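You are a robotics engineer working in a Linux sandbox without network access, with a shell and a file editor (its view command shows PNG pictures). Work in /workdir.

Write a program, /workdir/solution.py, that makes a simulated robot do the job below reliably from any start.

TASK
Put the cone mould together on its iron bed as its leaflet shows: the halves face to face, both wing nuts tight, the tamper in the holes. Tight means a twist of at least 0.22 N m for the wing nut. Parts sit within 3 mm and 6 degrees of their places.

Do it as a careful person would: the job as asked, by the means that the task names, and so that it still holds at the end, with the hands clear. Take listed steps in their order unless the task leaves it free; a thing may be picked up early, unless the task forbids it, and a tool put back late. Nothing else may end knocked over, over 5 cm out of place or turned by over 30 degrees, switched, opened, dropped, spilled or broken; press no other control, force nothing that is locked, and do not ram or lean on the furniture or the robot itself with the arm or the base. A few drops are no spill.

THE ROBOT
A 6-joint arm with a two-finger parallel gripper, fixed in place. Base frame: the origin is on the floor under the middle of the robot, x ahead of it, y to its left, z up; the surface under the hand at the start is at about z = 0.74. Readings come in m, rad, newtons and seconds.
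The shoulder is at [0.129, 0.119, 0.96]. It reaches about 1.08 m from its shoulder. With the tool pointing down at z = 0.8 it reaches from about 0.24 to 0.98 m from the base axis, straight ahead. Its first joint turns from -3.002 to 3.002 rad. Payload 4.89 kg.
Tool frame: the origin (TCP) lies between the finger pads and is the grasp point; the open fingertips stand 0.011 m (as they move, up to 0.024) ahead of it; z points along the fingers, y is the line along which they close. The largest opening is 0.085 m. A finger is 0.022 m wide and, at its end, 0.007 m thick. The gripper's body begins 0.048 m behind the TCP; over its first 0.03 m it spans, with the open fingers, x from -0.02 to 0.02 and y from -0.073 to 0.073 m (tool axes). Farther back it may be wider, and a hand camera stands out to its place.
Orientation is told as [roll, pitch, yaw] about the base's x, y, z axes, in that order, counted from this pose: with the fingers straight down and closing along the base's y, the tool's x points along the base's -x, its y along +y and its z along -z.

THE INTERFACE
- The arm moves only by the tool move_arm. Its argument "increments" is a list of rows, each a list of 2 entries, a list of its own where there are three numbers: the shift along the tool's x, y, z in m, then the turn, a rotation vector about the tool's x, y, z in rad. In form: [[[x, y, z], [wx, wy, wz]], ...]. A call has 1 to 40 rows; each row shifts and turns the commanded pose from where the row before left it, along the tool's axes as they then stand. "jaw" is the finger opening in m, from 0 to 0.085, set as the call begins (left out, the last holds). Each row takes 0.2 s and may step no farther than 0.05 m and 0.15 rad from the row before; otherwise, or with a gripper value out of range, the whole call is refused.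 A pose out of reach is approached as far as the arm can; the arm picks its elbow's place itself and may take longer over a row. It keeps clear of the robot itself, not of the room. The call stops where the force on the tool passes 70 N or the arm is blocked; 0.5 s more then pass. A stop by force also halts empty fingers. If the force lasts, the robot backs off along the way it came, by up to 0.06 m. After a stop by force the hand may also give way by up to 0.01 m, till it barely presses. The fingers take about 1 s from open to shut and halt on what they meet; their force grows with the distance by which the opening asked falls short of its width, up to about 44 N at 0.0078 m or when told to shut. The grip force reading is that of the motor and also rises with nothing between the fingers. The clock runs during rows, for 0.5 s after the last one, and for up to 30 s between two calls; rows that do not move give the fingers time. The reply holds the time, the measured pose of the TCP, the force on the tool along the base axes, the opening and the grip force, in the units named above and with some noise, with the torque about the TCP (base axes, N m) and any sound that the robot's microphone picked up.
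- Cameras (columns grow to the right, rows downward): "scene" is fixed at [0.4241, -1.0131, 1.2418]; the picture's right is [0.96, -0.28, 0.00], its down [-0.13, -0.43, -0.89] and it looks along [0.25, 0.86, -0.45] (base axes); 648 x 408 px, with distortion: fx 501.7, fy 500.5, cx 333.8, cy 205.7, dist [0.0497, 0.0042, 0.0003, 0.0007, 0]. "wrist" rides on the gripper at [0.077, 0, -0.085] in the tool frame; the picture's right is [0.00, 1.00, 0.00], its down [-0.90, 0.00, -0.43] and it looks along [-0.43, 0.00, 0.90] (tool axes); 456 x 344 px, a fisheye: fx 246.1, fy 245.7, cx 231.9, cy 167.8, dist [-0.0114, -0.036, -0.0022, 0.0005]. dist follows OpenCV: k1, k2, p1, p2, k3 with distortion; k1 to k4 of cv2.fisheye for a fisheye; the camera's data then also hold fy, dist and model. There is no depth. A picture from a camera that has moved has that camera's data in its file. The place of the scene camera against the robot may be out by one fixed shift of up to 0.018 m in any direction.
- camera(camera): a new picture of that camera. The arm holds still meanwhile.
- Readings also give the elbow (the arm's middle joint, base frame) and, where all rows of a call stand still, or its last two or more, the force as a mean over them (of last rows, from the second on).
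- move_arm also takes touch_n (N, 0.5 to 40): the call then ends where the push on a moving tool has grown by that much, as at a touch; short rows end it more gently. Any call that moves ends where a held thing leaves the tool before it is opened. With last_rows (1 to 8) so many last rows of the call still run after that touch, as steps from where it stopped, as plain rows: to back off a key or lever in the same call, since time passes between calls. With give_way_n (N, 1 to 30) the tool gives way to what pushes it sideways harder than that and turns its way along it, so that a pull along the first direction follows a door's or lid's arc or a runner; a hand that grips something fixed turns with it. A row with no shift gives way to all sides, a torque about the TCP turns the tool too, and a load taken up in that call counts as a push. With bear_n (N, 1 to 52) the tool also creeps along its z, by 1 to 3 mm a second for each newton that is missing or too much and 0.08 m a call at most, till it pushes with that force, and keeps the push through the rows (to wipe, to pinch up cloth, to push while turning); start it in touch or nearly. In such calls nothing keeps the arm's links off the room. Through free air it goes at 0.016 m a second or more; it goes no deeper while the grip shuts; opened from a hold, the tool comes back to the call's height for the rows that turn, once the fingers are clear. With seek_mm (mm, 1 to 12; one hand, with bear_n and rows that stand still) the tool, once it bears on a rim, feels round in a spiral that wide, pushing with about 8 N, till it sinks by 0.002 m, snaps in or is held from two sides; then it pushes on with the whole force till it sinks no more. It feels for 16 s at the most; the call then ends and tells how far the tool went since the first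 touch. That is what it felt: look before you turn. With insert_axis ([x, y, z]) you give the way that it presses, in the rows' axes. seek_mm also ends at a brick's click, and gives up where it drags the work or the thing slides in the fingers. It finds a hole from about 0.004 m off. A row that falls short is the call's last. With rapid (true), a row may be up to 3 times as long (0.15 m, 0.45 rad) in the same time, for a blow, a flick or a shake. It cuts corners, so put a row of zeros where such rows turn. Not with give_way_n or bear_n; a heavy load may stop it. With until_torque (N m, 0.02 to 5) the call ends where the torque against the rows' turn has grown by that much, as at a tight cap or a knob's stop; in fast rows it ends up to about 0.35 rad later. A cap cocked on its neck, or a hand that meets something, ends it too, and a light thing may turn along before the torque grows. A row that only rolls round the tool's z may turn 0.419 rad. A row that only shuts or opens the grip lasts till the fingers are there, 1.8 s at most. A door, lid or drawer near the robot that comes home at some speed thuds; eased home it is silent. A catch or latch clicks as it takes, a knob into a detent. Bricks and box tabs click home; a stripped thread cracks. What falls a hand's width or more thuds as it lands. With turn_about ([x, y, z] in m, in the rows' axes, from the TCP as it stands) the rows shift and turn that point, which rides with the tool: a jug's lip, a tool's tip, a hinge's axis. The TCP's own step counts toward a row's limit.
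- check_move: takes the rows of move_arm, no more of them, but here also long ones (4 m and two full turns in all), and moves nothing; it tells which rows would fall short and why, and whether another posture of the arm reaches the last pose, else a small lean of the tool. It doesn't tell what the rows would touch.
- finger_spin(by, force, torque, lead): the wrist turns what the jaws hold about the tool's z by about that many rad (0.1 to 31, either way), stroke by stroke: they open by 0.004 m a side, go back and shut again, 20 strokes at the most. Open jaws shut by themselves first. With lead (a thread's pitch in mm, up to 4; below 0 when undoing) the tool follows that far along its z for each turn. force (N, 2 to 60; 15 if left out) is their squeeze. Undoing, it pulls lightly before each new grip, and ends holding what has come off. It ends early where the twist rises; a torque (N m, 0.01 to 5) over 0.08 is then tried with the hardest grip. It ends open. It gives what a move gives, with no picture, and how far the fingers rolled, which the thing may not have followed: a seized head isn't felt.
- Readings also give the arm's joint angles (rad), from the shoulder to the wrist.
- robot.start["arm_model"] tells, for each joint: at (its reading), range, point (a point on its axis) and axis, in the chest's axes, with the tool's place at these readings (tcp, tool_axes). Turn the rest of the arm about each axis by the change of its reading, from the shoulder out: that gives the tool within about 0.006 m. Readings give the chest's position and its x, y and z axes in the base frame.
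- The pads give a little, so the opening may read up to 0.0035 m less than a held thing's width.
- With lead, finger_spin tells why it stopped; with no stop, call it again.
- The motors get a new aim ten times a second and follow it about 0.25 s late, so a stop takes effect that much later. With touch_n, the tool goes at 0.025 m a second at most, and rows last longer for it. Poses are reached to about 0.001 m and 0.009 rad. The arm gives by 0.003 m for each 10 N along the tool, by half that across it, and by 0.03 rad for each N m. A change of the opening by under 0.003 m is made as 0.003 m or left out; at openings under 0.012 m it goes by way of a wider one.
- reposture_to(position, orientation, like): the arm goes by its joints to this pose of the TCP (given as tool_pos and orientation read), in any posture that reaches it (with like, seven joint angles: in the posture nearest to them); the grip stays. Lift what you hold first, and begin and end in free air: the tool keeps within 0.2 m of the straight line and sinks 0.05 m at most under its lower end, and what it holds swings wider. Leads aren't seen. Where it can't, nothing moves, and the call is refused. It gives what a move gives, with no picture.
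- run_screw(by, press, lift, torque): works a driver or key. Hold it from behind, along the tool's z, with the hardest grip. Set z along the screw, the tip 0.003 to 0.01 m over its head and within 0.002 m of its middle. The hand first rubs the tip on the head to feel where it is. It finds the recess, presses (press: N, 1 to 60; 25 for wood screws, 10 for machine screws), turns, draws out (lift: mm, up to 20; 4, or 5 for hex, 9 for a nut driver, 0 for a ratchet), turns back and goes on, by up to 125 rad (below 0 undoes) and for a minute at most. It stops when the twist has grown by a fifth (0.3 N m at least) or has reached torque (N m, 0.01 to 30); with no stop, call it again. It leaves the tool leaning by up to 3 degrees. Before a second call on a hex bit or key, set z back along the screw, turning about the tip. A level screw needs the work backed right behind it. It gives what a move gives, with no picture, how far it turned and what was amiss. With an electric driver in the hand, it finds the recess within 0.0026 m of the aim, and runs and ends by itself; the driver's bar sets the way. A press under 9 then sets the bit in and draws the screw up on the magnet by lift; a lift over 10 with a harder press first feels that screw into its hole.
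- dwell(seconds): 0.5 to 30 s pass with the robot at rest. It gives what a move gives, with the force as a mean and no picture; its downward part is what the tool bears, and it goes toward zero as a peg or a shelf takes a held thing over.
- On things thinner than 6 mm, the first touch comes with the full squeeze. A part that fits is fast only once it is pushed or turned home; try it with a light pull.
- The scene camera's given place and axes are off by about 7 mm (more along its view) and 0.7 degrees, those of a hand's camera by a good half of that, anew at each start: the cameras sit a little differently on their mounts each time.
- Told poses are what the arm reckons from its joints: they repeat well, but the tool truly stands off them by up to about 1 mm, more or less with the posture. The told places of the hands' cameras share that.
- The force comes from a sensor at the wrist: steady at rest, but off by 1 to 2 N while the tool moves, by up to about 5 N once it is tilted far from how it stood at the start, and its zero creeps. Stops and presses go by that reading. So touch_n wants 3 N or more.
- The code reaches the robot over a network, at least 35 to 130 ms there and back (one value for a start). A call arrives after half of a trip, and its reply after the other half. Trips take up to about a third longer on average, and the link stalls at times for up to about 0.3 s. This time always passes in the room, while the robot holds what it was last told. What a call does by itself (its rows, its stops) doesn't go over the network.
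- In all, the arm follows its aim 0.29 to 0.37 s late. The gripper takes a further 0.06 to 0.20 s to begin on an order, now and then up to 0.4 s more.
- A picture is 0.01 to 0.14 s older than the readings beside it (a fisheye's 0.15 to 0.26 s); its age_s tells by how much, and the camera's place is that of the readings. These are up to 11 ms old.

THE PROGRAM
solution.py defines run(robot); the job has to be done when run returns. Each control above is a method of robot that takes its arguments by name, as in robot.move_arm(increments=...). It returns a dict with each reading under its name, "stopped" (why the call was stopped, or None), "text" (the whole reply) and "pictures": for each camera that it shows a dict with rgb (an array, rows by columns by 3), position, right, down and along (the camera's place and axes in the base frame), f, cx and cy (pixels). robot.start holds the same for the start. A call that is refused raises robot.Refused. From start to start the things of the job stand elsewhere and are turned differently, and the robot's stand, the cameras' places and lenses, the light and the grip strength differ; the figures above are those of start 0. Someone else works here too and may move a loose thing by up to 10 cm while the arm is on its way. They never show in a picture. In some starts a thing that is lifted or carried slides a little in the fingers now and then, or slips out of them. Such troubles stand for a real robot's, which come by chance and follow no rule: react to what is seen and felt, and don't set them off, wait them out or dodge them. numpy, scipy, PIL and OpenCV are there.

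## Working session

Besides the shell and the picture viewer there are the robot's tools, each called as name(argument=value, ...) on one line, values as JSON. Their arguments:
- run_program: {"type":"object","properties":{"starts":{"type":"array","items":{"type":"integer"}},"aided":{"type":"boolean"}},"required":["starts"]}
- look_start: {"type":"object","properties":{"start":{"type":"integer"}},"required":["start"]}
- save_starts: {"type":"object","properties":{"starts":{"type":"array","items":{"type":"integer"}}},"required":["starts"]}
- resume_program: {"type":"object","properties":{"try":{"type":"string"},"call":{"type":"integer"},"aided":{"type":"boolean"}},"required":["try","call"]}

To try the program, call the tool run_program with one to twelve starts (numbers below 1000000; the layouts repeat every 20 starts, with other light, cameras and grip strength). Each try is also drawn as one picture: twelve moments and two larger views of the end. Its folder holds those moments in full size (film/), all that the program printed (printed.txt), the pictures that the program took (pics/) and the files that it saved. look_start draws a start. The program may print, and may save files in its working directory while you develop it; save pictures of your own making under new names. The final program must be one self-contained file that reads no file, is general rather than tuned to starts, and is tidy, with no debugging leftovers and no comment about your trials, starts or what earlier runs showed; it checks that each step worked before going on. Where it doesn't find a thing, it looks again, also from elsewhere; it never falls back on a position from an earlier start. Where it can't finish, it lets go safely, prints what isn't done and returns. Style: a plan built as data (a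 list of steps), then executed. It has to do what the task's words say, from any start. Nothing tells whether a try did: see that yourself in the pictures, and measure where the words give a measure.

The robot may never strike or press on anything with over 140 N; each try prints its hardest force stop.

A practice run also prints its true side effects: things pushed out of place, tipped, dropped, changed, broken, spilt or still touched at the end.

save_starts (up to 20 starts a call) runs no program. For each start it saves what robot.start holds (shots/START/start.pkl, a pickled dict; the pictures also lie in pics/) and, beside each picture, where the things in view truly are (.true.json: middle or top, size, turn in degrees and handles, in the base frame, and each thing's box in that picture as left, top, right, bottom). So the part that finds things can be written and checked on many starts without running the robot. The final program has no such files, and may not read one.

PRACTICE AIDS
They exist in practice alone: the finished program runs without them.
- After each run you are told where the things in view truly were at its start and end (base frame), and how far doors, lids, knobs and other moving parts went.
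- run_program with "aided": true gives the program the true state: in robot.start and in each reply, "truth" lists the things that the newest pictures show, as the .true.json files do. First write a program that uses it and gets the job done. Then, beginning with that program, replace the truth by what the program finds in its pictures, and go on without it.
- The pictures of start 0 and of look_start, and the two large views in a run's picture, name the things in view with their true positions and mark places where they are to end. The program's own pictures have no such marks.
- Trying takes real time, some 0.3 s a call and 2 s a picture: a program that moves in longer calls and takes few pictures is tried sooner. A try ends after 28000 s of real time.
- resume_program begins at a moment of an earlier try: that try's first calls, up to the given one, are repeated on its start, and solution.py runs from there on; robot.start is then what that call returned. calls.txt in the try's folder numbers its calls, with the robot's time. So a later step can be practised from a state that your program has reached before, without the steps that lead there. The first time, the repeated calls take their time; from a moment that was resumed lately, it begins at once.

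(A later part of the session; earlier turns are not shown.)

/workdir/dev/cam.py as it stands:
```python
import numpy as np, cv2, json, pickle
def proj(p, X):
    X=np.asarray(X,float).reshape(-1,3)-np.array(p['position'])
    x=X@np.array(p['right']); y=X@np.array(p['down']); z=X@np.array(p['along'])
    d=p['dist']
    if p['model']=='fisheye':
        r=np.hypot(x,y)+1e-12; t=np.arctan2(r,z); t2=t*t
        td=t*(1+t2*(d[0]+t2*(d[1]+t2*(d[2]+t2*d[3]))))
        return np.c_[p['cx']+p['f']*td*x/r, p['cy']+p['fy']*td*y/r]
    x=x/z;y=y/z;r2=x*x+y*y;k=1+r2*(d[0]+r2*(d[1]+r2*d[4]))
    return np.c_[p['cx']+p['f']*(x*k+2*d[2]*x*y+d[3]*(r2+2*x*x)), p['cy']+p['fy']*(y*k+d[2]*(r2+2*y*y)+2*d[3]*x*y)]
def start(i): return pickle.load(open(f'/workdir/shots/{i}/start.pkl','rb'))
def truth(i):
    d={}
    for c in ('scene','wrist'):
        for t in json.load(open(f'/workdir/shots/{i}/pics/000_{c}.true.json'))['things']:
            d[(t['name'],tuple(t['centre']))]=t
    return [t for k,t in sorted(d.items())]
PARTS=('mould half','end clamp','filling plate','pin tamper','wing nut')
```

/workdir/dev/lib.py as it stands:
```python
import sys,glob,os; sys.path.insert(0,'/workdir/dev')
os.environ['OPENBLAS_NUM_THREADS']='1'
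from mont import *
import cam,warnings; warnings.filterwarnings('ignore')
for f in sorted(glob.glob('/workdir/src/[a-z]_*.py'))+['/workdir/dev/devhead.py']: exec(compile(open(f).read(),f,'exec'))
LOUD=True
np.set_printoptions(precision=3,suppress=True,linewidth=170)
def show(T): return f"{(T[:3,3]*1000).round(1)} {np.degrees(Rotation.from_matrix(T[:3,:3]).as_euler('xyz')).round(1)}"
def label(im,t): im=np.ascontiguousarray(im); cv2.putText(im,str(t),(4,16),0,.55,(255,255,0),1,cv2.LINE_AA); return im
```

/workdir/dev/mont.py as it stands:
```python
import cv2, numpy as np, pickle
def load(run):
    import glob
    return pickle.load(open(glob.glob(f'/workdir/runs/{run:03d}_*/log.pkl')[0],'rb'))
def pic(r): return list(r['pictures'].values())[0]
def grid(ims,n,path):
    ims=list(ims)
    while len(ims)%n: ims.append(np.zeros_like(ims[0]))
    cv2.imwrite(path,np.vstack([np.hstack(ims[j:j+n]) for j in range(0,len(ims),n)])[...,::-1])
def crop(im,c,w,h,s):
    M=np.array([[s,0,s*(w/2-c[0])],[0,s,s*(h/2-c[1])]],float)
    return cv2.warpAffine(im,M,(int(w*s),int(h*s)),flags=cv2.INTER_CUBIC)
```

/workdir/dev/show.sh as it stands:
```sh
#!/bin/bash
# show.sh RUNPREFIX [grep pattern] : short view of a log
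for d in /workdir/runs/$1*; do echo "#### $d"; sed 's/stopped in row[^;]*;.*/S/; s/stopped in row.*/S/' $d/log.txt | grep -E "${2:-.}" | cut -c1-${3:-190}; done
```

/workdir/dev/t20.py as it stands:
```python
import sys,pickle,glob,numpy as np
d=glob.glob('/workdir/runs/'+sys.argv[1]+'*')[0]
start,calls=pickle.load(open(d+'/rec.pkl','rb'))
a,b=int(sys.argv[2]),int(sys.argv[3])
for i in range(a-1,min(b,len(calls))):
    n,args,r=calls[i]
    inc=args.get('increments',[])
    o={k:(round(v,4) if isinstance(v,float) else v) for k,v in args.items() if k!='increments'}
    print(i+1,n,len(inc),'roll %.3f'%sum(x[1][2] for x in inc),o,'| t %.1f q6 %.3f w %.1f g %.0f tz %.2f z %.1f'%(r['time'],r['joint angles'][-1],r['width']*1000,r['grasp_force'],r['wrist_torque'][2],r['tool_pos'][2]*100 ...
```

run_program(starts=[402,403,405,406,407,408])

```text
start 402: the program ran to its end; ended at 1229 s after 487 calls; force stops 0; side effects: none; picture: runs/026_start402/film.png
truly, at the start (base frame, m): mould half middle [0.269, 0.683, 0.763], turned -109.0 degrees; end clamp middle [0.518, 0.569, 0.757], turned -117.0 degrees; mould half middle [0.407, 0.648, 0.763], turned -35.0 degrees; end clamp middle [0.362, 0.61, 0.757], turned -49.0 degrees; filling plate middle [0.371, 0.474, 0.745], turned -61.0 degrees; pin tamper middle [0.524, 0.722, 0.756], turned 140.0 degrees; wing nut middle [0.238, 0.8, 0.748], turned -3.0 degrees; wing nut middle [0.337, 0.827, 0.748], turned 19.0 degrees
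truly, at the end (base frame, m): end clamp middle [0.487, 0.68, 0.777], turned -45.0 degrees; mould half middle [0.429, 0.726, 0.777], turned 135.0 degrees; end clamp middle [0.384, 0.783, 0.777], turned 135.0 degrees; filling plate middle [0.434, 0.731, 0.805], turned -45.0 degrees; pin tamper middle [0.435, 0.732, 0.802], turned 135.0 degrees; wing nut middle [0.497, 0.67, 0.821], turned 58.0 degrees; wing nut middle [0.373, 0.794, 0.821], turned 172.0 degrees
While trying to lay the nuts and the tamper ready: something lies where the wing nut was to be set down.
The mould is put together.
calls 487 cpu 144

start 403: the program ran to its end; ended at 1227 s after 512 calls; force stops 0; side effects: none; picture: runs/026_start403/film.png
truly, at the start (base frame, m): mould half middle [0.161, 0.722, 0.763], turned 80.0 degrees; end clamp middle [0.483, 0.51, 0.757], turned -36.0 degrees; mould half middle [0.386, 0.6, 0.763], turned -39.0 degrees; end clamp middle [0.608, 0.648, 0.757], turned 139.0 degrees; filling plate middle [0.389, 0.441, 0.745], turned -22.0 degrees; pin tamper middle [0.416, 0.792, 0.755], turned 90.0 degrees; wing nut middle [0.544, 0.542, 0.748], turned -138.0 degrees; wing nut middle [0.582, 0.511, 0.748], turned 99.0 degrees; cork middle [0.049, 0.757, 0.75], turned -45.0 degrees; cork middle [0.007, 0.799, 0.75], turned -45.0 degrees; cork middle [-0.036, 0.841, 0.75], turned -45.0 degrees; match holder middle [0.074, 0.838, 0.768], turned -45.0 degrees; cork middle [-0.078, 0.884, 0.75], turned -45.0 degrees; brass burner middle [0.003, 0.909, 0.768], turned -45.0 degrees; yellow pot middle [-0.129, 0.949, 0.762], turned -45.0 degrees
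truly, at the end (base frame, m): end clamp middle [0.383, 0.713, 0.777], turned 134.0 degrees; mould half middle [0.429, 0.655, 0.777], turned 135.0 degrees; end clamp middle [0.486, 0.61, 0.777], turned -45.0 degrees; filling plate middle [0.434, 0.661, 0.805], turned 135.0 degrees; pin tamper middle [0.434, 0.661, 0.802], turned 135.0 degrees; wing nut middle [0.497, 0.599, 0.821], turned 4.0 degrees; wing nut middle [0.372, 0.724, 0.821], turned 116.0 degrees; cork middle [0.049, 0.757, 0.75], turned -45.0 degrees; cork middle [0.007, 0.799, 0.75], turned -45.0 degrees; cork middle [-0.036, 0.841, 0.75], turned -45.0 degrees; match holder middle [0.074, 0.838, 0.768], turned -45.0 degrees; cork middle [-0.078, 0.884, 0.75], turned -45.0 degrees; brass burner middle [0.003, 0.909, 0.768], turned -45.0 degrees; yellow pot middle [-0.129, 0.949, 0.762], turned -45.0 degrees
While trying to find the bed and the parts: the arm stopped on its way (it fell short).
The mould is put together.
calls 512 cpu 148

start 405: the program ran to its end; ended at 1440 s after 601 calls; force stops 0; side effects: none; picture: runs/026_start405/film.png
truly, at the start (base frame, m): mould half middle [0.311, 0.621, 0.763], turned 161.0 degrees; end clamp middle [0.533, 0.838, 0.757], turned -171.0 degrees; mould half middle [0.245, 0.711, 0.763], turned 18.0 degrees; end clamp middle [0.542, 0.57, 0.757], turned 81.0 degrees; filling plate middle [0.463, 0.48, 0.745], turned 138.0 degrees; pin tamper middle [0.428, 0.675, 0.749], turned -111.0 degrees; wing nut middle [0.354, 0.742, 0.748], turned -35.0 degrees; wing nut middle [0.45, 0.869, 0.748], turned 142.0 degrees
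truly, at the end (base frame, m): end clamp middle [0.454, 0.784, 0.777], turned 135.0 degrees; mould half middle [0.5, 0.726, 0.777], turned 135.0 degrees; end clamp middle [0.557, 0.681, 0.777], turned -45.0 degrees; filling plate middle [0.505, 0.732, 0.805], turned -45.0 degrees; pin tamper middle [0.505, 0.732, 0.802], turned 135.0 degrees; wing nut middle [0.443, 0.794, 0.821], turned 79.0 degrees; wing nut middle [0.568, 0.67, 0.821], turned 27.0 degrees
While trying to stand the first half in the bed: the arm stopped on its way (stopped in row 18: the held thing left the tool; the commanded pose is now the measured one).
While trying to put on the second end clamp: the arm stopped on its way (stopped in row 14: the held thing left the tool; the commanded pose is now the measured one).
While trying to put on the second end clamp: the end clamp is not where it was.
While trying to screw on the first wing nut: the wing nut is not where it was.
While trying to screw on the second wing nut: the arm stopped on its way (stopped in row 9: the held thing left the tool; the commanded pose is now the measured one).
While trying to screw on the second wing nut: the arm stopped on its way (stopped in row 5: the held thing left the tool; the commanded pose is now the measured one).
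The mould is put together.
calls 601 cpu 202

start 406: the program ran to its end; ended at 1358 s after 554 calls; force stops 0; side effects: none; picture: runs/026_start406/film.png
truly, at the start (base frame, m): mould half middle [0.226, 0.706, 0.763], turned 139.0 degrees; end clamp middle [0.552, 0.571, 0.757], turned -45.0 degrees; mould half middle [0.188, 0.829, 0.763], turned 61.0 degrees; end clamp middle [0.366, 0.631, 0.757], turned 14.0 degrees; filling plate middle [0.346, 0.511, 0.745], turned -42.0 degrees; pin tamper middle [0.4, 0.917, 0.749], turned 110.0 degrees; wing nut middle [0.173, 0.671, 0.748], turned -60.0 degrees; wing nut middle [0.464, 0.567, 0.748], turned -170.0 degrees
truly, at the end (base frame, m): end clamp middle [0.383, 0.784, 0.777], turned 135.0 degrees; mould half middle [0.429, 0.726, 0.777], turned 135.0 degrees; end clamp middle [0.486, 0.68, 0.777], turned -45.0 degrees; filling plate middle [0.435, 0.732, 0.805], turned 135.0 degrees; pin tamper middle [0.435, 0.732, 0.802], turned 135.0 degrees; wing nut middle [0.373, 0.794, 0.821], turned 42.0 degrees; wing nut middle [0.497, 0.67, 0.821], turned -131.0 degrees
While trying to put on the filling plate: the arm stopped on its way (stopped in row 7: the held thing left the tool; the commanded pose is now the measured one).
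While trying to screw on the second wing nut: the arm stopped on its way (stopped in row 9: the held thing left the tool; the commanded pose is now the measured one).
While trying to stand the tamper in the holes: the pin tamper does not go down to its place.
The mould is put together.
calls 554 cpu 167

start 407: the program ran to its end; ended at 1466 s after 618 calls; force stops 0; side effects: none; picture: runs/026_start407/film.png
truly, at the start (base frame, m): mould half middle [0.235, 0.638, 0.763], turned -16.0 degrees; end clamp middle [0.334, 0.666, 0.757], turned -176.0 degrees; mould half middle [0.313, 0.905, 0.763], turned -125.0 degrees; end clamp middle [0.662, 0.614, 0.757], turned 26.0 degrees; filling plate middle [0.438, 0.493, 0.745], turned 103.0 degrees; pin tamper middle [0.186, 0.714, 0.749], turned -130.0 degrees; wing nut middle [0.525, 0.787, 0.748], turned 132.0 degrees; wing nut middle [0.488, 0.589, 0.748], turned -59.0 degrees
truly, at the end (base frame, m): 
While trying to put on the first end clamp: the end clamp is not where it was.
While trying to screw on the second wing nut: the arm stopped on its way (stopped in row 5: the held thing left the tool; the commanded pose is now the measured one).
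While trying to screw on the second wing nut: the wing nut is not between the pads as it should be.
While trying to screw on the second wing nut: the arm stopped on its way (stopped in row 23: the held thing left the tool; the commanded pose is now the measured one).
While trying to screw on the second wing nut: the arm stopped on its way (stopped in row 5: the held thing left the tool; the commanded pose is now the measured one).
While trying to stand the tamper in the holes: the pin tamper does not go down to its place.
While trying to stand the tamper in the holes: the arm stopped on its way (stopped in row 4: the held thing left the tool; the commanded pose is now the measured one).
While trying to stand the tamper in the holes: the arm stopped on its way (stopped in row 5: the held thing left the tool; the commanded pose is now the measured one).
While trying to stand the tamper in the holes: no grip reaches the part.
While trying to stand the tamper in the holes: no grip reaches the part.
While trying to stand the tamper in the holes: no grip reaches the part.
While trying to stand the tamper in the holes: no grip reaches the part.
Not done: stand the tamper in the holes; take the hand away.
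calls 618 cpu 201

start 408: the program ran to its end; ended at 1357 s after 578 calls; force stops 0; side effects: none; picture: runs/026_start408/film.png
truly, at the start (base frame, m): mould half middle [0.196, 0.635, 0.763], turned 124.0 degrees; end clamp middle [0.397, 0.612, 0.757], turned -39.0 degrees; mould half middle [0.265, 0.708, 0.763], turned 55.0 degrees; end clamp middle [0.535, 0.59, 0.757], turned 133.0 degrees; filling plate middle [0.343, 0.533, 0.745], turned -57.0 degrees; pin tamper middle [0.239, 0.878, 0.749], turned 52.0 degrees; wing nut middle [0.089, 0.775, 0.748], turned -72.0 degrees; wing nut middle [0.356, 0.668, 0.748], turned -150.0 degrees
truly, at the end (base frame, m): end clamp middle [0.383, 0.783, 0.777], turned 135.0 degrees; mould half middle [0.429, 0.726, 0.777], turned 135.0 degrees; end clamp middle [0.486, 0.681, 0.777], turned -45.0 degrees; filling plate middle [0.435, 0.731, 0.805], turned -45.0 degrees; pin tamper middle [0.435, 0.731, 0.802], turned -45.0 degrees; wing nut middle [0.497, 0.67, 0.821], turned 166.0 degrees; wing nut middle [0.372, 0.794, 0.821], turned 57.0 degrees
While trying to lay the nuts and the tamper ready: the arm stopped on its way (stopped in row 12: the held thing left the tool; the commanded pose is now the measured one).
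While trying to lay the nuts and the tamper ready: the arm stopped on its way (stopped in row 19: the held thing left the tool; the commanded pose is now the measured one).
While trying to screw on the second wing nut: the arm stopped on its way (stopped in row 5: the held thing left the tool; the commanded pose is now the measured one).
While trying to screw on the second wing nut: the arm stopped on its way (stopped in row 12: the held thing left the tool; the commanded pose is now the measured one).
The mould is put together.
calls 578 cpu 171
```

```bash
cd /workdir; bash dev/show.sh 026_start407 "." 200 | sed -n '/== 11/,$p' | grep -v "stroke\|hub\|spanner"
```

```text
272 == 11 screw on the second wing nut t 604.30
272 STAGE wing nut 21.16 (530.6 791.7 768.3|179.4 0.3 -137.7) -> (421.1 550.7 770.5|180.0 53.9 135.0)
274 track wing nut 0.61 0.90 37.25 [-0.20 0.09 0.00 0.00 -0.00 -7.04] [[36.91 0.00]]
279 shut 38.70 39.00 41.60 [0.21 0.15 -0.62 -4.19 -2.92 6.82] [-0.90 0.50 0.50]
280 sight 0.46 0.00 [-0.26 0.87 5.54] w 38.70
283 sight 0.55 0.00 [0.24 -0.44 14.98] w 38.70
285 lowered [-0.27 0.26 0.59 -0.09 1.58 -5.22] [-1.10 2.20 0.40] S
293 examine wing nut 0.44 0.90 True (422.9 549.2 740.0|-0.0 -0.0 -136.5) [-0.72 1.07 -0.00 0.00 -0.00 3115.67]
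293 FETCH wing nut 0.87 (422.9 549.2 769.6|180.0 0.0 -46.5) -> (532.5 634.4 847.1|180.0 0.0 135.0)
295 track wing nut 0.42 0.90 9.32 [0.13 0.22 0.00 0.00 0.00 13.17] [[9.61 0.04]]
300 shut 38.70 39.00 40.60 [0.14 -0.05 0.08 -0.04 -2.83 -1.43] [-1.20 0.30 1.00]
301 sight 0.44 0.00 [0.23 -0.91 -57.67] w 38.70
303 STOP move_arm S
304 MISHAP the arm stopped on its way (S
304 == 11 screw on the second wing nut t 670.50
312 examine wing nut 0.51 0.68 False (403.0 559.1 748.8|91.7 -20.8 -159.3) [-27.67 2.97 8.79 -1540.11 -446.56 148.06]
312 STAGE wing nut 24.97 (401.1 569.8 769.8|-178.4 -5.8 -158.8) -> (405.5 542.6 768.5|-180.0 15.0 -90.0)
314 track wing nut 0.61 0.70 32.33 [0.05 0.22 0.00 0.00 0.00 -2.14] [[32.13 0.01]]
318 STOP move_arm S
320 shut 11.20 20.00 42.70 [0.67 0.08 2.06 -0.20 -0.15 -1.00] [-1.60 0.10 2.10]
321 MISHAP the wing nut is not between the pads as it should be
321 == 11 screw on the second wing nut t 708.50
329 examine wing nut 0.46 0.70 True (397.7 561.1 748.6|90.1 -20.9 -157.9) [-5.16 1.86 0.00 0.00 0.00 19.70]
329 STAGE wing nut 23.97 (391.5 577.8 763.2|-178.0 0.1 112.1) -> (382.0 561.4 767.3|161.1 -53.9 0.0)
331 track wing nut 0.52 0.77 24.34 [-0.93 0.16 0.00 0.00 -0.00 -20.48] [[24.06 0.03]]
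336 shut 38.50 38.00 40.10 [0.31 -0.01 0.47 4.10 -5.78 2.38] [-0.30 0.40 1.80]
337 sight 0.49 0.00 [0.12 0.34 23.46] w 38.50
339 STOP move_arm S
340 MISHAP the arm stopped on its way (S
340 == 11 screw on the second wing nut t 751.80
348 examine wing nut 0.50 0.73 True (430.1 597.0 747.8|90.0 -18.9 120.3) [23.68 20.75 -8.69 -513.51 365.62 3049.83]
348 STAGE wing nut 24.69 (445.5 606.0 762.5|-180.0 -0.0 30.3) -> (419.7 545.4 767.3|161.1 -53.9 135.0)
350 track wing nut 0.65 0.97 43.23 [-0.28 -0.15 0.00 -0.00 -0.00 -9.21] [[43.30 0.01]]
354 STOP move_arm S
356 STOP move_arm S
357 shut 38.10 38.00 40.80 [0.58 0.11 0.43 -1.74 -0.99 -0.64] [-1.00 1.10 0.30]
358 sight 0.63 0.00 [0.47 -0.35 6.99] w 38.10
361 STOP move_arm S
362 MISHAP the arm stopped on its way (S
362 == 11 screw on the second wing nut t 799.10
370 examine wing nut 0.67 0.95 True (373.8 636.9 747.8|90.0 -18.9 38.8) [-64.93 50.62 -1.33 -206.48 -659.70 1492.76]
370 STAGE wing nut 23.97 (384.9 623.0 762.5|180.0 0.0 -51.2) -> (342.7 584.9 767.3|161.1 -53.9 -45.0)
372 track wing nut 0.65 0.94 43.58 [0.15 0.04 -0.00 0.00 0.00 -8.21] [[44.73 0.00]]
377 shut 38.10 38.00 39.70 [0.06 -0.04 0.43 -3.43 1.12 -4.98] [-0.50 0.40 -0.10]
378 sight 0.63 0.00 [0.23 -0.53 2.22] w 38.10
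381 sight 0.51 0.00 [0.01 0.31 18.10] w 38.10
383 lowered [-0.33 0.23 0.15 -0.69 0.23 2.81] [-1.50 1.00 -0.80] S
391 examine wing nut 0.43 0.94 True (337.8 583.9 740.0|0.0 0.0 44.2) [-1.01 1.79 -0.00 0.00 0.00 -14.53]
391 FETCH wing nut 0.87 (337.8 583.9 769.6|180.0 0.0 -45.8) -> (532.5 634.4 847.1|180.0 0.0 135.0)
393 track wing nut 0.46 0.90 15.14 [0.22 -0.03 0.00 0.00 0.00 2.76] [[14.55 0.03]]
398 shut 38.70 39.00 40.90 [0.11 0.14 -0.12 -0.00 -0.00 5.58] [-0.70 0.70 0.20]
399 sight 0.47 0.00 [0.28 -1.38 -56.12] w 38.70
402 sight 0.51 0.00 [0.17 0.21 27.73] w 38.70
404 settled [0.25 -0.12 -0.20 -0.00 0.00 -0.66]
405 lowered [-0.45 -0.12 0.00 -0.00 0.00 -0.66] [-1.10 1.00 0.30] S
413 gauge 0.44 0.79 7.16 (88.1 -0.1 76.7|-0.0 -0.0 -89.5) plate (1.0 -0.6 59.8|0.0 -0.0 -0.0)
446 gauge 0.38 0.90 0.60 (88.1 0.2 70.2|-0.0 -0.0 -66.4) plate (0.9 -0.5 59.8|0.0 -0.0 -0.0)
446 == 12 tighten both wing nuts t 990.40
457 TIGHT [False] 3.26
465 TIGHT [False False] 2.24
473 TIGHT [False False False] 2.26
481 TIGHT [False False False False] 2.26
495 TIGHT [False False False False True] 1.20
503 TIGHT [False False False False True False] 2.26
510 TIGHT [False False False False True False True] 0.03
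519 TIGHT [False False False False True False True True] 0.15
526 TIGHT [False False False False True False True True True] 0.00
532 gauge 0.42 0.93 -0.06 (-87.9 -0.5 69.2|-0.0 -0.0 -74.4) plate (0.1 -0.8 59.5|0.0 0.0 -0.3)
538 gauge 0.39 0.85 -0.41 (88.0 -0.3 69.3|0.0 -0.0 -109.4) plate (1.0 -0.9 59.9|0.0 -0.0 -0.0)
538 == 13 stand the tamper in the holes t 1273.60
538 FETCH pin tamper 1.09 (343.1 825.3 811.6|180.0 0.0 -134.9) -> (470.3 696.7 839.1|-180.0 -0.0 -45.0)
540 track pin tamper 0.42 0.88 10.68 [-0.41 0.15 0.00 -0.00 0.00 -6.27] [[10.22 0.01]]
545 shut 18.00 17.00 43.20 [-0.17 0.35 -0.83 -2.13 -2.11 -2.04] [-0.10 0.30 -0.70]
546 sight 0.41 0.83 [0.21 -2.09 31.26] w 18.00
549 sight 0.54 0.92 [-0.30 -0.05 6.17] w 18.00
553 settled [0.29 -0.15 0.00 2.83 -2.82 1.75]
554 lowered [0.49 -0.35 11.10 -2.12 4.95 1.75] [-0.80 0.30 -2.70] S
555 sought [0.99 -2.25 4.90 -0.03 -7.07 -10.24] 4, 1.948, 1.576, -1.475]
elbow: [0.2671, 0.2572, 1.2271]
joints allow a turn about the tool's z of: [4.538, -1.571]
the tool went since the first touch: [0.0005, -0.0014, -0.0005]
chest position: [-0.0002, -0.0001, 0.9599]
chest axes: [[1.0, 0.0, 0.0002], [0.0, 1.0, 0.0001], [-0.0002, -0.0001, 1.0]]
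556 lowered [0.10 0.10 4.90 -0.73 -6.36 -7.24] [-3.20 2.70 -0.30] S
557 STOP move_arm S
557 sought [-0.50 -0.50 5.00 8.54 -14.11 6.78] : [4.538, -1.571]
the tool went since the first touch: [-0.0005, -0.0005, 0.0001]
chest position: [0.0, 0.0, 0.9599]
chest axes: [[1.0, -0.0001, 0.0], [0.0001, 1.0, 0.0], [0.0, 0.0, 1.0]]
S
558 lowered [0.30 0.30 4.90 2.16 -7.77 8.76] [-0.60 1.00 -1.30] S
559 sought [0.90 1.70 4.40 -4.23 9.90 -1.23] 1.031, 1.92, 1.566, -1.485]
elbow: [0.27, 0.2591, 1.2241]
joints allow a turn about the tool's z of: [4.538, -1.571]
the tool went since the first touch: [0.0004, 0.0013, -0.0003]
chest position: [-0.0001, -0.0001, 0.9599]
chest axes: [[1.0, 0.0, 0.0001], [0.0, 1.0, 0.0001], [-0.0001, -0.0001, 1.0]]
559 MISHAP the pin tamper does not go down to its place
559 == 13 stand the tamper in the holes t 1348.50
563 lowered [0.80 0.70 4.00 0.70 -2.12 3.00] [-1.60 0.20 -0.90] S
571 examine pin tamper 0.58 0.90 False (344.1 826.1 783.3|1.0 0.2 44.9) [0.26 0.30 -4.17 -17.91 10.49 -3140.36]
571 FETCH pin tamper 1.09 (344.5 825.8 812.5|179.0 -0.2 -135.1) -> (470.3 696.7 839.1|180.0 0.0 135.0)
573 track pin tamper 0.42 0.86 10.38 [-0.01 0.55 0.00 -0.00 0.00 -4.66] [[8.18 2.92]]
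578 shut 18.00 17.00 43.10 [-0.39 0.44 0.96 0.50 -2.67 0.18] [-0.60 0.70 0.00]
579 sight 0.51 0.85 [0.52 -2.25 45.81] w 18.00
581 STOP move_arm S
582 MISHAP the arm stopped on its way (S
582 == 13 stand the tamper in the holes t 1392.70
590 examine pin tamper 0.56 0.90 False (345.8 825.3 783.1|-0.6 -0.3 -132.0) [-1.40 2.46 8.94 -40.95 21.95 -3046.38]
590 FETCH pin tamper 1.09 (346.2 825.1 812.2|179.4 -0.3 -132.0) -> (470.3 696.7 839.1|-180.0 -0.0 -45.0)
592 track pin tamper 0.47 0.87 17.59 [0.23 -0.24 -0.00 -0.00 0.00 6.10] [[16.46 0.62]]
597 shut 18.00 17.00 43.00 [0.17 -0.37 0.27 1.15 1.99 1.61] [-0.60 0.40 -0.60]
598 sight 0.52 0.87 [0.43 -2.09 44.52] w 18.00
600 STOP move_arm S
601 MISHAP the arm stopped on its way (S
601 == 13 stand the tamper in the holes t 1425.50
609 examine pin tamper 0.45 0.72 True (315.5 850.4 757.7|180.0 0.0 -139.7) [-42.09 37.52 -16.44 2084.51 2329.81 -8.86]
609 MISHAP no grip reaches the part
609 == 13 stand the tamper in the holes t 1437.70
611 MISHAP no grip reaches the part
611 == 13 stand the tamper in the holes t 1446.10
613 MISHAP no grip reaches the part
613 == 13 stand the tamper in the holes t 1450.60
615 MISHAP no grip reaches the part
```

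View /workdir/runs/026_start407/film.png

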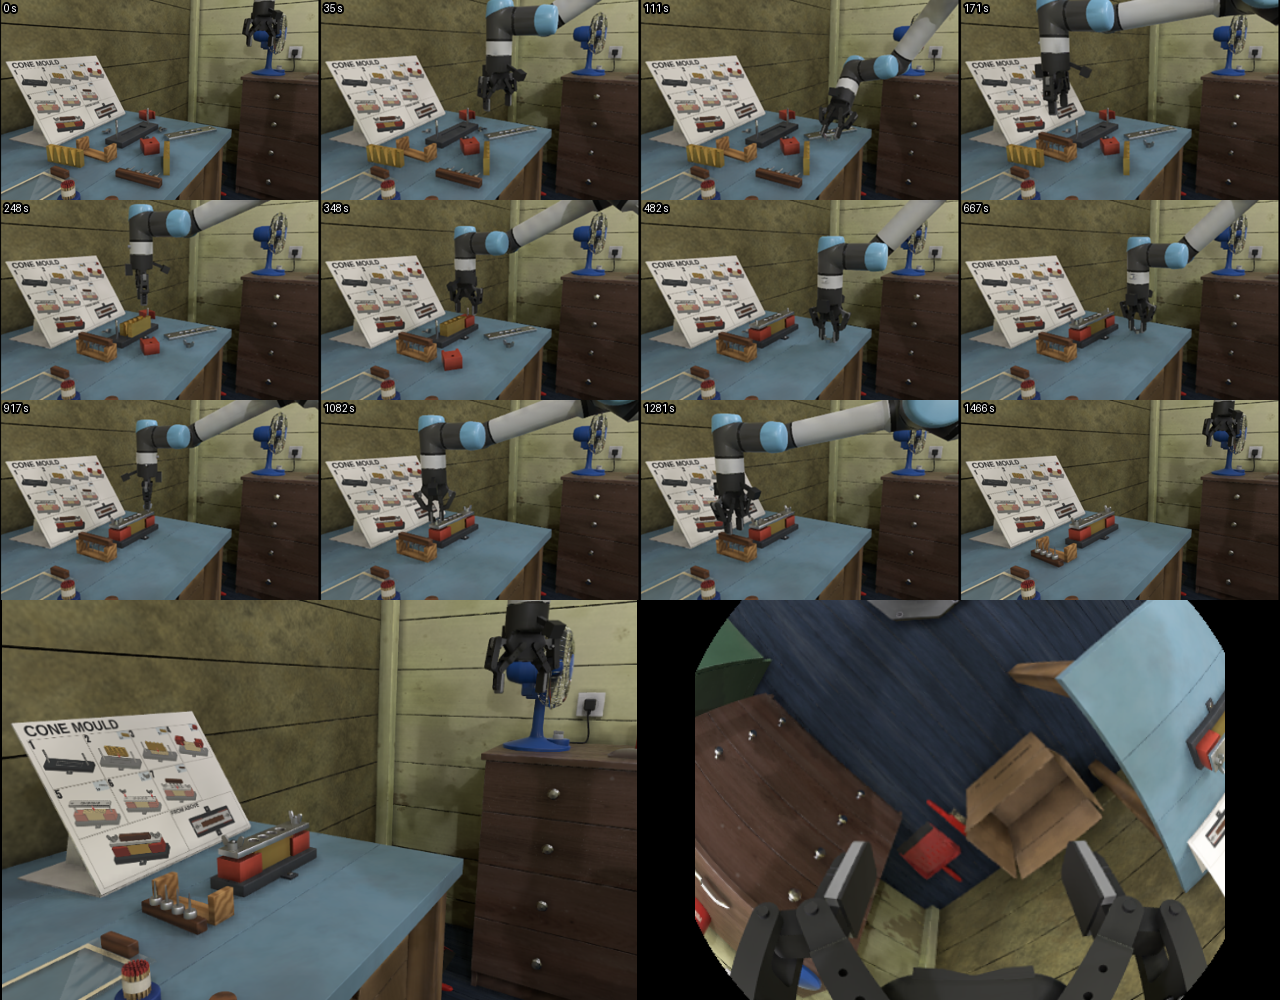

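```bash
cd /workdir; for s in 402 403 405; do bash dev/show.sh 026_start$s "." 170 | grep -v "stroke\|hub\|spanner\|TIGHT\|^elbow\|^chest\|^joints\|^the tool" | grep -B4 -A4 "MISHAP" | grep -v "==" ; done
```

```text
42 sight 0.13 0.00 [0.13 -3.71 -410.86] w 37.70
42 slid (5.0 -0.0 4.6|-0.0 -23.5 -0.0)
43 TEXT out of reach, approached as far as the arm can: row 4 (row 4: the arm would meet the robot's body; short by 0.003 m and 0.087 rad)
44 lowered [2.97 -0.02 16.44 1.58 213.93 -2.73] [-1.70 1.00 2.20] None
44 MISHAP something lies where the wing nut was to be set down
48 lowered [-0.50 0.00 0.00 1.41 -7.48 4.98] [-0.20 0.10 0.50] S
56 examine wing nut 0.70 0.98 True (329.3 836.7 747.8|90.0 -18.9 18.1) [1.71 1.29 -3.63 -221.64 -466.77 -338.93]
56 STAGE wing nut 25.93 (334.9 819.8 762.5|180.0 -0.0 -71.9) -> (185.2 690.5 767.3|161.1 -53.9 0.0)
25 bed 0.09 0.01 (637.9 14.8 740.0|-0.0 -0.0 69.2)
31 bed 0.11 0.03 (644.4 -258.4 740.0|-0.0 -0.0 -119.3)
37 bed 0.26 0.82 (439.0 660.5 740.0|0.0 0.0 131.0)
38 TEXT out of reach, approached as far as the arm can: row 9 (row 9: the arm would meet the robot's body; short by 0.017 m and 0.017 rad)
40 MISHAP the arm stopped on its way (it fell short)
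42 TEXT out of reach, approached as far as the arm can: row 1 (row 1: the arm would meet the robot's body; short by 0.004 m and 0.0 rad)
49 bed 0.32 0.91 (437.2 660.3 740.0|-0.0 0.0 133.9)
55 bed 0.41 0.90 (435.5 660.2 740.0|0.0 -0.0 134.2)
69 track mould half 0.72 0.94 81.86 [0.13 0.26 0.00 -0.00 -0.00 -0.82] [[82.02 0.00]]
74 shut 16.00 16.00 18.10 [0.29 -0.01 0.14 -0.00 0.00 3.63] [0.40 0.10 0.30]
75 sight 0.55 0.88 [-0.28 -0.48 -5.04] w 16.00
77 STOP move_arm S
78 MISHAP the arm stopped on its way (S
86 examine mould half 0.79 0.92 True (411.3 689.4 740.0|-0.0 0.0 -116.3) [-22.38 -8.56 -0.16 3.48 1.01 -307.87]
86 FETCH mould half 0.89 (418.5 685.9 788.5|180.0 0.0 -116.3) -> (511.4 738.0 802.5|-180.0 0.0 -45.1)
88 track mould half 0.67 0.92 69.81 [0.15 0.38 0.00 0.00 -0.00 -2.31] [[69.77 0.00]]
--
180 track end clamp 0.64 0.96 55.93 [0.72 -0.14 0.00 0.00 0.00 -4.27] [[55.60 0.01]]
185 shut 48.00 47.60 29.50 [0.09 0.18 0.35 2.10 -0.88 4.95] [-0.20 -1.20 -0.10]
186 sight 0.78 0.94 [0.33 -0.93 2.04] w 48.00
188 STOP move_arm S
189 MISHAP the arm stopped on its way (S
203 search end clamp 0.61 0.92 False (544.4 891.1 740.0|-1.2 -0.9 117.8)
207 confirm mould half True 0.84 0.68 [-0.36 -1.40 0.68 -38.08 6.71 3.40]
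207 confirm mould half True 0.89 0.72 [-0.23 0.87 0.78 26.60 9.57 3.13]
207 confirm end clamp True 0.82 0.94 [0.92 0.64 -0.86 -30.66 5.42 4.99]
207 STAGE end clamp 13.37 (554.9 869.9 769.7|-178.3 45.9 -61.1) -> (340.6 626.2 770.1|180.0 45.0 -90.0)
209 track end clamp 0.37 0.73 4.02 [-1.64 1.87 0.00 0.00 -0.00 4.74] [[11.80 5.58]]
209 MISHAP the end clamp is not where it was
217 examine end clamp 0.55 0.95 True (544.1 891.0 740.0|-1.2 -0.9 117.7) [-0.38 -0.10 0.00 -0.00 -0.00 -0.33]
221 confirm mould half True 0.84 0.70 [-0.37 -1.69 1.30 -36.63 4.05 1.06]
221 confirm mould half True 0.85 0.71 [-0.27 0.59 1.32 26.07 7.63 1.40]
--
288 confirm filling plate True 0.81 0.85 [-0.07 -0.19 -0.21 32.35 6.73 5.81]
288 STAGE wing nut 12.36 (344.3 728.3 767.6|-177.0 44.7 -122.9) -> (349.0 608.0 769.0|180.0 -40.0 -90.0)
290 track wing nut 0.56 0.00 26.93 [-0.76 -0.01 0.00 0.00 0.00 21.21] [[-0.11 10.79]]
290 MISHAP the wing nut is not where it was
298 examine wing nut 0.53 0.93 True (360.9 751.6 747.9|90.0 -0.0 -34.7) [0.37 1.21 -1.22 96.06 -21.47 6.18]
302 confirm filling plate True 0.79 0.85 [0.13 -0.13 0.21 27.61 2.30 3.78]
302 STAGE wing nut 12.48 (345.2 729.0 764.7|-180.0 45.0 -124.7) -> (349.0 609.0 767.6|180.0 -45.0 -90.0)
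--
404 shut 38.70 39.00 28.60 [0.03 -0.16 -0.07 5.59 1.68 4.39] [0.10 -0.50 0.50]
405 sight 0.44 0.00 [0.20 -0.54 8.65] w 38.70
407 STOP move_arm S
407 TEXT heard: thud
408 MISHAP the arm stopped on its way (S
422 search wing nut 0.68 0.98 True (590.0 585.0 747.8|90.0 -18.9 85.7)
422 STAGE wing nut 23.99 (607.8 583.6 762.5|-180.0 -0.0 -4.3) -> (497.7 487.3 767.3|161.1 -53.9 135.0)
424 track wing nut 0.70 0.96 51.41 [-0.89 -0.07 0.00 -0.00 -0.00 5.16] [[51.23 0.00]]
--
446 track wing nut 0.48 0.90 18.70 [0.02 -0.34 0.00 0.00 0.00 0.63] [[19.43 0.03]]
451 shut 38.70 39.00 29.00 [0.09 0.39 0.18 1.52 -1.30 1.55] [0.00 -0.60 0.00]
452 sight 0.52 0.00 [0.25 -0.39 0.39] w 38.70
454 STOP move_arm S
455 MISHAP the arm stopped on its way (S
463 examine wing nut 0.49 0.91 False (511.7 500.7 740.1|-0.5 -0.3 58.1) [5.33 -1.20 0.08 -22.38 0.55 3059.84]
463 FETCH wing nut 0.87 (511.5 500.6 769.7|-179.7 -0.5 -31.9) -> (568.4 669.6 847.1|-180.0 0.0 -45.1)
465 track wing nut 0.53 0.90 25.60 [0.25 -0.12 0.00 0.00 0.00 6.93] [[25.66 0.12]]
```

```bash
cd /workdir; sed -i "s/    n,args,r=calls\[i\]/    n,args,r=calls[i]\n    if n=='camera': print(i+1,'camera'); continue/" dev/t20.py; python dev/t20.py 026_start407 300 305 60; python dev/t20.py 026_start407 549 563 60; python dev/t20.py 026_start407 578 583 60; python dev/t20.py 026_start407 598 602 60; grep -c . runs/026_start407/log.txt; grep TEXT runs/026*/log.txt | cut -c1-200 | head
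```

```text
300 move_arm 1 roll 0.000 {'jaw': 0.0} | t 665.7 q6 -1.559 w 38.7 g 41 tz -0.01 z 769.7 
301 camera
302 move_arm 3 roll 0.001 {} | t 667.5 q6 -1.559 w 38.7 g 40 tz -0.03 z 784.2 
303 move_arm 31 roll 3.127 {} | t 669.5 q6 -1.339 w 4.4 g 1 tz -0.02 z 865.7 stopped in row 5: the held thing left the tool; the commande
304 dwell 0 roll 0.000 {'seconds': 0.5} | t 670.5 q6 -1.340 w 0.0 g 35 tz -0.02 z 865.7 
305 dwell 0 roll 0.000 {'seconds': 0.5} | t 671.6 q6 -1.340 w 0.0 g 35 tz -0.01 z 865.7 
549 camera
550 move_arm 5 roll -0.002 {} | t 1296.7 q6 -1.487 w 18.0 g 42 tz -0.02 z 875.9 
551 move_arm 6 roll 0.001 {} | t 1298.6 q6 -1.487 w 18.0 g 43 tz -0.02 z 876.4 
552 move_arm 5 roll 0.001 {} | t 1300.3 q6 -1.487 w 18.0 g 43 tz -0.02 z 876.3 
553 move_arm 6 roll 0.001 {} | t 1302.2 q6 -1.487 w 18.0 g 43 tz -0.01 z 876.3 
554 move_arm 15 roll 0.001 {'touch_n': 6} | t 1305.3 q6 -1.487 w 18.0 g 42 tz -0.03 z 849.4 stopped in row 13: the force on the tool changed by as much 
555 move_arm 1 roll 0.000 {'bear_n': 8, 'seek_mm': 3, 'insert_axis': [0.001999998666667056, -0.004999969166737708, 0.9999855000517084]} | t 1323.2 q6 -1.475 w 18.0 g 43 tz -0.19 z 843.2 
556 move_arm 3 roll -0.010 {'touch_n': 6} | t 1324.5 q6 -1.478 w 18.0 g 42 tz -0.04 z 843.2 stopped in row 3: the force on the tool changed by as much a
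557 move_arm 1 roll 0.000 {'bear_n': 8, 'seek_mm': 3, 'insert_axis': [-0.004999979166692586, 0.003999939333579365, 0.9999795001367079]} | t 1329.9 q6 -1.492 w 18.0 g 43 tz -0.07 z 843.3 stopped in row 1: it sank and bears again, or is held from t
558 move_arm 4 roll 0.007 {'touch_n': 6} | t 1331.2 q6 -1.494 w 18.0 g 43 tz -0.05 z 843.2 stopped in row 3: the force on the tool changed by as much a
559 move_arm 1 roll 0.000 {'bear_n': 8, 'seek_mm': 3, 'insert_axis': [-0.003999989333341744, 0.006999886834005391, 0.999967500306707]} | t 1348.5 q6 -1.485 w 18.0 g 43 tz -0.14 z 842.7 
560 dwell 0 roll 0.000 {'seconds': 0.5} | t 1349.5 q6 -1.485 w 18.0 g 43 tz -0.19 z 842.7 
561 move_arm 5 roll 0.001 {} | t 1351.3 q6 -1.487 w 18.0 g 43 tz -0.05 z 867.6 
562 move_arm 22 roll 1.574 {} | t 1357.1 q6 0.304 w 18.0 g 43 tz -0.02 z 841.3 
563 move_arm 12 roll 0.001 {'touch_n': 4} | t 1360.0 q6 0.304 w 18.0 g 43 tz -0.02 z 815.8 stopped in row 11: the force on the tool changed by as much 
578 move_arm 1 roll 0.000 {'jaw': 0.0} | t 1388.1 q6 0.297 w 18.0 g 43 tz -0.03 z 813.4 
579 camera
580 move_arm 3 roll -0.000 {} | t 1389.7 q6 0.297 w 18.0 g 43 tz -0.04 z 828.7 
581 move_arm 31 roll 1.569 {} | t 1391.4 q6 0.333 w 0.0 g 22 tz -0.02 z 915.6 stopped in row 4: the held thing left the tool; the commande
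582 dwell 0 roll 0.000 {'seconds': 0.5} | t 1392.7 q6 0.335 w 0.0 g 34 tz -0.02 z 915.5 
583 dwell 0 roll 0.000 {'seconds': 0.5} | t 1393.8 q6 0.335 w 0.0 g 34 tz -0.02 z 915.6 
598 camera
599 move_arm 3 roll -0.001 {} | t 1422.4 q6 0.239 w 18.0 g 43 tz -0.02 z 827.0 
600 move_arm 22 roll -1.517 {} | t 1424.5 q6 0.079 w 0.0 g 31 tz -0.01 z 916.0 stopped in row 5: the held thing left the tool; the commande
601 dwell 0 roll 0.000 {'seconds': 0.5} | t 1425.5 q6 0.080 w 0.0 g 34 tz -0.03 z 915.9 
602 dwell 0 roll 0.000 {'seconds': 0.5} | t 1426.6 q6 0.080 w 0.0 g 34 tz -0.02 z 915.9 
296
runs/026_start402/log.txt:43 TEXT out of reach, approached as far as the arm can: row 4 (row 4: the arm would meet the robot's body; short by 0.003 m and 0.087 rad)
runs/026_start403/log.txt:38 TEXT out of reach, approached as far as the arm can: row 9 (row 9: the arm would meet the robot's body; short by 0.017 m and 0.017 rad)
runs/026_start403/log.txt:42 TEXT out of reach, approached as far as the arm can: row 1 (row 1: the arm would meet the robot's body; short by 0.004 m and 0.0 rad)
runs/026_start405/log.txt:407 TEXT heard: thud
```

```bash
cd /workdir; cat dev/t19.py; bash dev/show.sh 026_start402 "." 200 | sed -n '10,32p'; bash dev/show.sh 026_start403 "." 200 | sed -n '1,28p'
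```

```text
from lib import *
import pickle
# t19.py RUN call,call,... [zoom] : crops of the pictures at these calls round the TCP
start,calls=pickle.load(open(glob.glob('/workdir/runs/%s*/rec.pkl'%sys.argv[1])[0],'rb'))
base=int(open(glob.glob('/workdir/runs/%s*/log.txt'%sys.argv[1])[0]).readline().split()[0])
ims=[]; want=sys.argv[2]; z=float(sys.argv[3]) if len(sys.argv)>3 else 1
want=[n for part in want.split(',') for n in (range(int(part.split('-')[0]),int(part.split('-')[-1])+1))]
for n in want:
    name,args,r=calls[n-base-1]
    if name=='camera':
        im=cv2.imdecode(list(r['pictures'].values())[0]['rgb'],-1)
        ims.append(label(crop(im,(232,200 if z>1 else 172),400/z,340/z,z),n))
grid(ims,min(4,len(ims)) if len(ims)!=6 else 3,'/workdir/v/a.png')
31 search filling plate 0.80 0.99 True (370.7 474.4 740.0|0.0 0.0 -61.1)
31 search pin tamper 0.56 0.88 False (529.6 728.3 753.2|109.3 -0.1 139.5)
31 search wing nut 0.64 0.98 True (333.3 837.6 747.9|90.0 -0.0 18.8)
31 search wing nut 0.67 0.79 False (239.1 811.3 749.1|90.7 -0.1 -4.1)
31 == 1 lay the nuts and the tamper ready t 53.60
31 STAGE wing nut 16.77 (339.0 820.7 764.2|-180.0 -0.0 -56.8) -> (183.2 685.7 768.7|180.0 -53.9 0.0)
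33 track wing nut 0.68 0.96 46.98 [-0.53 0.28 0.00 -0.00 0.00 5.41] [[47.15 0.00]]
38 shut 37.70 39.00 22.40 [-0.71 -0.25 -0.32 4.75 5.52 -4.82] [0.10 -0.10 0.70]
39 sight 0.30 0.00 [0.03 -0.36 15.78] w 37.70
42 sight 0.13 0.00 [0.13 -3.71 -410.86] w 37.70
42 slid (5.0 -0.0 4.6|-0.0 -23.5 -0.0)
43 TEXT out of reach, approached as far as the arm can: row 4 (row 4: the arm would meet the robot's body; short by 0.003 m and 0.087 rad)
44 lowered [2.97 -0.02 16.44 1.58 213.93 -2.73] [-1.70 1.00 2.20] None
44 MISHAP something lies where the wing nut was to be set down
44 == 1 lay the nuts and the tamper ready t 109.70
48 lowered [-0.50 0.00 0.00 1.41 -7.48 4.98] [-0.20 0.10 0.50] S
56 examine wing nut 0.70 0.98 True (329.3 836.7 747.8|90.0 -18.9 18.1) [1.71 1.29 -3.63 -221.64 -466.77 -338.93]
56 STAGE wing nut 25.93 (334.9 819.8 762.5|180.0 -0.0 -71.9) -> (185.2 690.5 767.3|161.1 -53.9 0.0)
58 track wing nut 0.73 0.96 55.35 [0.07 0.07 0.00 0.00 0.00 -7.04] [[55.48 0.00]]
63 shut 38.10 38.00 24.30 [0.07 0.11 0.42 0.61 -1.91 0.14] [-0.20 0.30 2.80]
64 sight 0.64 0.00 [0.13 -0.83 -13.71] w 38.10
67 sight 0.53 0.00 [0.10 0.45 52.24] w 38.10
69 lowered [-0.18 -0.30 0.17 1.18 -0.20 5.21] [-1.60 0.80 3.30] S
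#### /workdir/runs/026_start403
0 == 0 find the bed and the parts t 0.00
7 bed 0.26 0.88 (436.8 662.1 740.0|-0.0 0.0 -47.6)
13 bed 0.39 0.89 (435.1 658.3 740.0|-0.0 -0.0 134.2)
19 bed 0.17 0.05 (410.2 439.0 740.0|0.0 0.0 178.4)
25 bed 0.09 0.01 (637.9 14.8 740.0|-0.0 -0.0 69.2)
31 bed 0.11 0.03 (644.4 -258.4 740.0|-0.0 -0.0 -119.3)
37 bed 0.26 0.82 (439.0 660.5 740.0|0.0 0.0 131.0)
38 TEXT out of reach, approached as far as the arm can: row 9 (row 9: the arm would meet the robot's body; short by 0.017 m and 0.017 rad)
40 MISHAP the arm stopped on its way (it fell short)
40 == 0 find the bed and the parts t 80.60
42 TEXT out of reach, approached as far as the arm can: row 1 (row 1: the arm would meet the robot's body; short by 0.004 m and 0.0 rad)
49 bed 0.32 0.91 (437.2 660.3 740.0|-0.0 0.0 133.9)
55 bed 0.41 0.90 (435.5 660.2 740.0|0.0 -0.0 134.2)
71 calibrated [0.62 0.89] (434.3 661.2 740.0|-0.0 0.0 134.9) [1.98 0.17 -4.77 -4.53 5.64 2.10]
81 search mould half 0.90 0.89 True (380.2 594.3 740.0|-0.0 -0.0 -39.3)
81 search mould half 0.67 0.88 True (168.1 721.1 740.0|-0.0 0.0 79.9)
81 search end clamp 0.68 0.86 True (495.7 500.8 740.0|0.0 -0.0 -35.7)
81 search end clamp 0.65 0.92 True (596.2 658.1 740.0|-0.0 0.0 139.2)
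81 search filling plate 0.76 0.97 True (388.5 440.7 740.0|0.0 -0.0 -22.5)
81 search pin tamper 0.56 0.88 False (422.8 792.5 753.2|103.0 -0.0 90.0)
81 search wing nut 0.61 0.95 True (550.9 534.0 747.9|90.0 0.0 -137.6)
81 search wing nut 0.56 0.95 True (571.1 509.0 747.9|90.0 0.0 98.8)
81 == 1 lay the nuts and the tamper ready t 151.70
81 STAGE pin tamper 26.44 (406.8 792.5 775.2|180.0 -23.0 180.0) -> (230.9 652.7 766.5|180.0 -10.0 135.0)
83 track pin tamper 0.49 0.90 44.24 [0.48 -0.18 0.00 0.00 -0.00 6.97] [[44.55 0.02]]
88 shut 28.90 28.20 22.30 [0.14 -0.11 -0.22 -0.96 -4.20 2.67] [-0.50 -0.60 1.70]
89 sight 0.45 0.84 [0.17 -0.16 6.27] w 28.90
```

```bash
cd /workdir; for s in 406 408; do bash dev/show.sh 026_start$s "." 150 | grep -v "stroke\|hub\|spanner\|TIGHT\|^elbow\|^chest\|^joints\|^the tool\|confirm\|track\|shut" | grep -B3 -A3 "MISHAP" | grep -v "==" ; done
```

```text
166 FETCH filling plate 0.88 (346.8 510.2 763.9|-180.0 -0.0 -42.6) -> (436.0 730.9 823.9|-180.0 -0.0 -45.2)
174 sight 0.74 0.00 [-0.22 0.10 -1.95] w 42.00
176 STOP move_arm S
177 MISHAP the arm stopped on its way (S
185 examine filling plate 0.87 0.99 True (356.4 534.2 740.0|-0.1 -0.0 -45.8) [-28.18 -69.13 -0.00 0.00 0.00 -36.03]
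189 FETCH filling plate 0.88 (356.5 534.2 763.9|-179.9 0.0 134.2) -> (436.0 730.9 823.9|-180.0 -0.0 -45.2)
--
304 FETCH wing nut 0.87 (443.1 530.2 769.6|-180.0 -0.0 138.7) -> (498.0 668.5 847.1|-180.0 -0.0 -15.2)
312 sight 0.54 0.00 [0.31 -0.63 -0.33] w 38.70
314 STOP move_arm S
315 MISHAP the arm stopped on its way (S
323 examine wing nut 0.67 0.95 False (442.2 565.1 753.0|120.8 0.7 -124.4) [-9.77 10.52 12.98 -2372.69 833.74 1381.75]
323 STAGE wing nut 25.94 (429.3 573.8 763.3|179.3 0.8 145.6) -> (422.6 549.3 764.6|180.0 -30.0 -90.0)
--
522 STOP move_arm S
522 sought [0.00 -2.00 4.24 11.41 -2.63 3.69]  [4.363, -1.571]
S
522 MISHAP the pin tamper does not go down to its place
526 lowered [0.20 0.20 4.80 2.14 2.11 -0.00] [-0.40 1.00 -1.70] S
534 examine pin tamper 0.62 0.92 False (310.1 859.8 783.3|-0.1 -0.6 -135.4) [-1.25 -1.41 -11.21 -104.39 101.10 0.11]
46 STAGE pin tamper 14.16 (229.9 885.5 767.3|-180.0 20.0 -37.7) -> (324.7 842.4 782.7|180.0 -35.0 135.1)
54 sight 0.38 0.56 [0.10 -0.18 15.18] w 28.40
56 STOP move_arm S
57 MISHAP the arm stopped on its way (S
65 examine pin tamper 0.50 0.83 True (239.8 843.1 757.7|180.0 0.0 48.5) [-12.73 -7.66 -11.76 1648.95 358.78 401.60]
65 STAGE pin tamper 29.88 (252.7 831.8 793.6|-180.0 -45.0 138.5) -> (144.0 798.0 765.8|-180.0 45.0 -135.0)
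--
86 STAGE pin tamper 14.16 (155.1 809.9 767.3|-180.0 -20.0 -135.1) -> (324.7 842.4 782.7|-180.0 35.0 -44.9)
94 sight 0.41 0.79 [0.06 -1.22 -56.97] w 28.40
96 STOP move_arm S
97 MISHAP the arm stopped on its way (S
105 examine pin tamper 0.52 0.82 True (232.9 908.2 757.7|180.0 -0.0 -176.5) [-72.19 47.23 -10.95 -2326.98 -1043.85 -273.31]
105 STAGE pin tamper 29.88 (234.0 891.1 793.7|180.0 45.0 -86.5) -> (200.3 821.3 765.8|180.0 -45.0 180.0)
--
340 STAGE wing nut 12.54 (72.0 770.6 764.7|180.0 -45.0 18.4) -> (223.3 622.7 767.6|-180.0 45.0 -135.0)
348 sight 0.67 0.00 [-0.10 -0.60 -4.78] w 38.80
351 STOP move_arm S
352 MISHAP the arm stopped on its way (S
360 examine wing nut 0.53 0.91 False (219.7 573.0 753.3|120.2 -1.7 153.2) [-15.42 -60.98 13.26 -1691.51 1249.89 224.46]
360 STAGE wing nut 25.94 (226.9 586.6 763.6|178.3 -0.2 -116.8) -> (261.2 608.7 764.6|180.0 30.0 -45.0)
--
381 STAGE wing nut 23.97 (252.5 613.8 762.5|-180.0 -0.0 135.2) -> (307.9 601.5 767.3|-161.1 -53.9 90.0)
389 sight 0.56 0.00 [-0.28 -0.84 0.83] w 38.10
391 STOP move_arm S
392 MISHAP the arm stopped on its way (S
400 examine wing nut 0.69 0.93 True (314.7 597.2 747.8|90.0 -18.9 51.0) [29.19 -2.13 1.33 192.70 995.21 -2295.24]
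400 STAGE wing nut 23.97 (328.5 586.0 762.5|180.0 -0.0 -39.0) -> (332.5 595.0 767.3|161.1 -53.9 -45.0)
```

```bash
cd /workdir/dev; export OPENBLAS_NUM_THREADS=1; cat lib.py | head -60; python t19.py 026_start407 546,549,579,598 1.6
```

```text
import sys,glob,os; sys.path.insert(0,'/workdir/dev')
os.environ['OPENBLAS_NUM_THREADS']='1'
from mont import *
import cam,warnings; warnings.filterwarnings('ignore')
for f in sorted(glob.glob('/workdir/src/[a-z]_*.py'))+['/workdir/dev/devhead.py']: exec(compile(open(f).read(),f,'exec'))
LOUD=True
np.set_printoptions(precision=3,suppress=True,linewidth=170)
def show(T): return f"{(T[:3,3]*1000).round(1)} {np.degrees(Rotation.from_matrix(T[:3,:3]).as_euler('xyz')).round(1)}"
def label(im,t): im=np.ascontiguousarray(im); cv2.putText(im,str(t),(4,16),0,.55,(255,255,0),1,cv2.LINE_AA); return im
```

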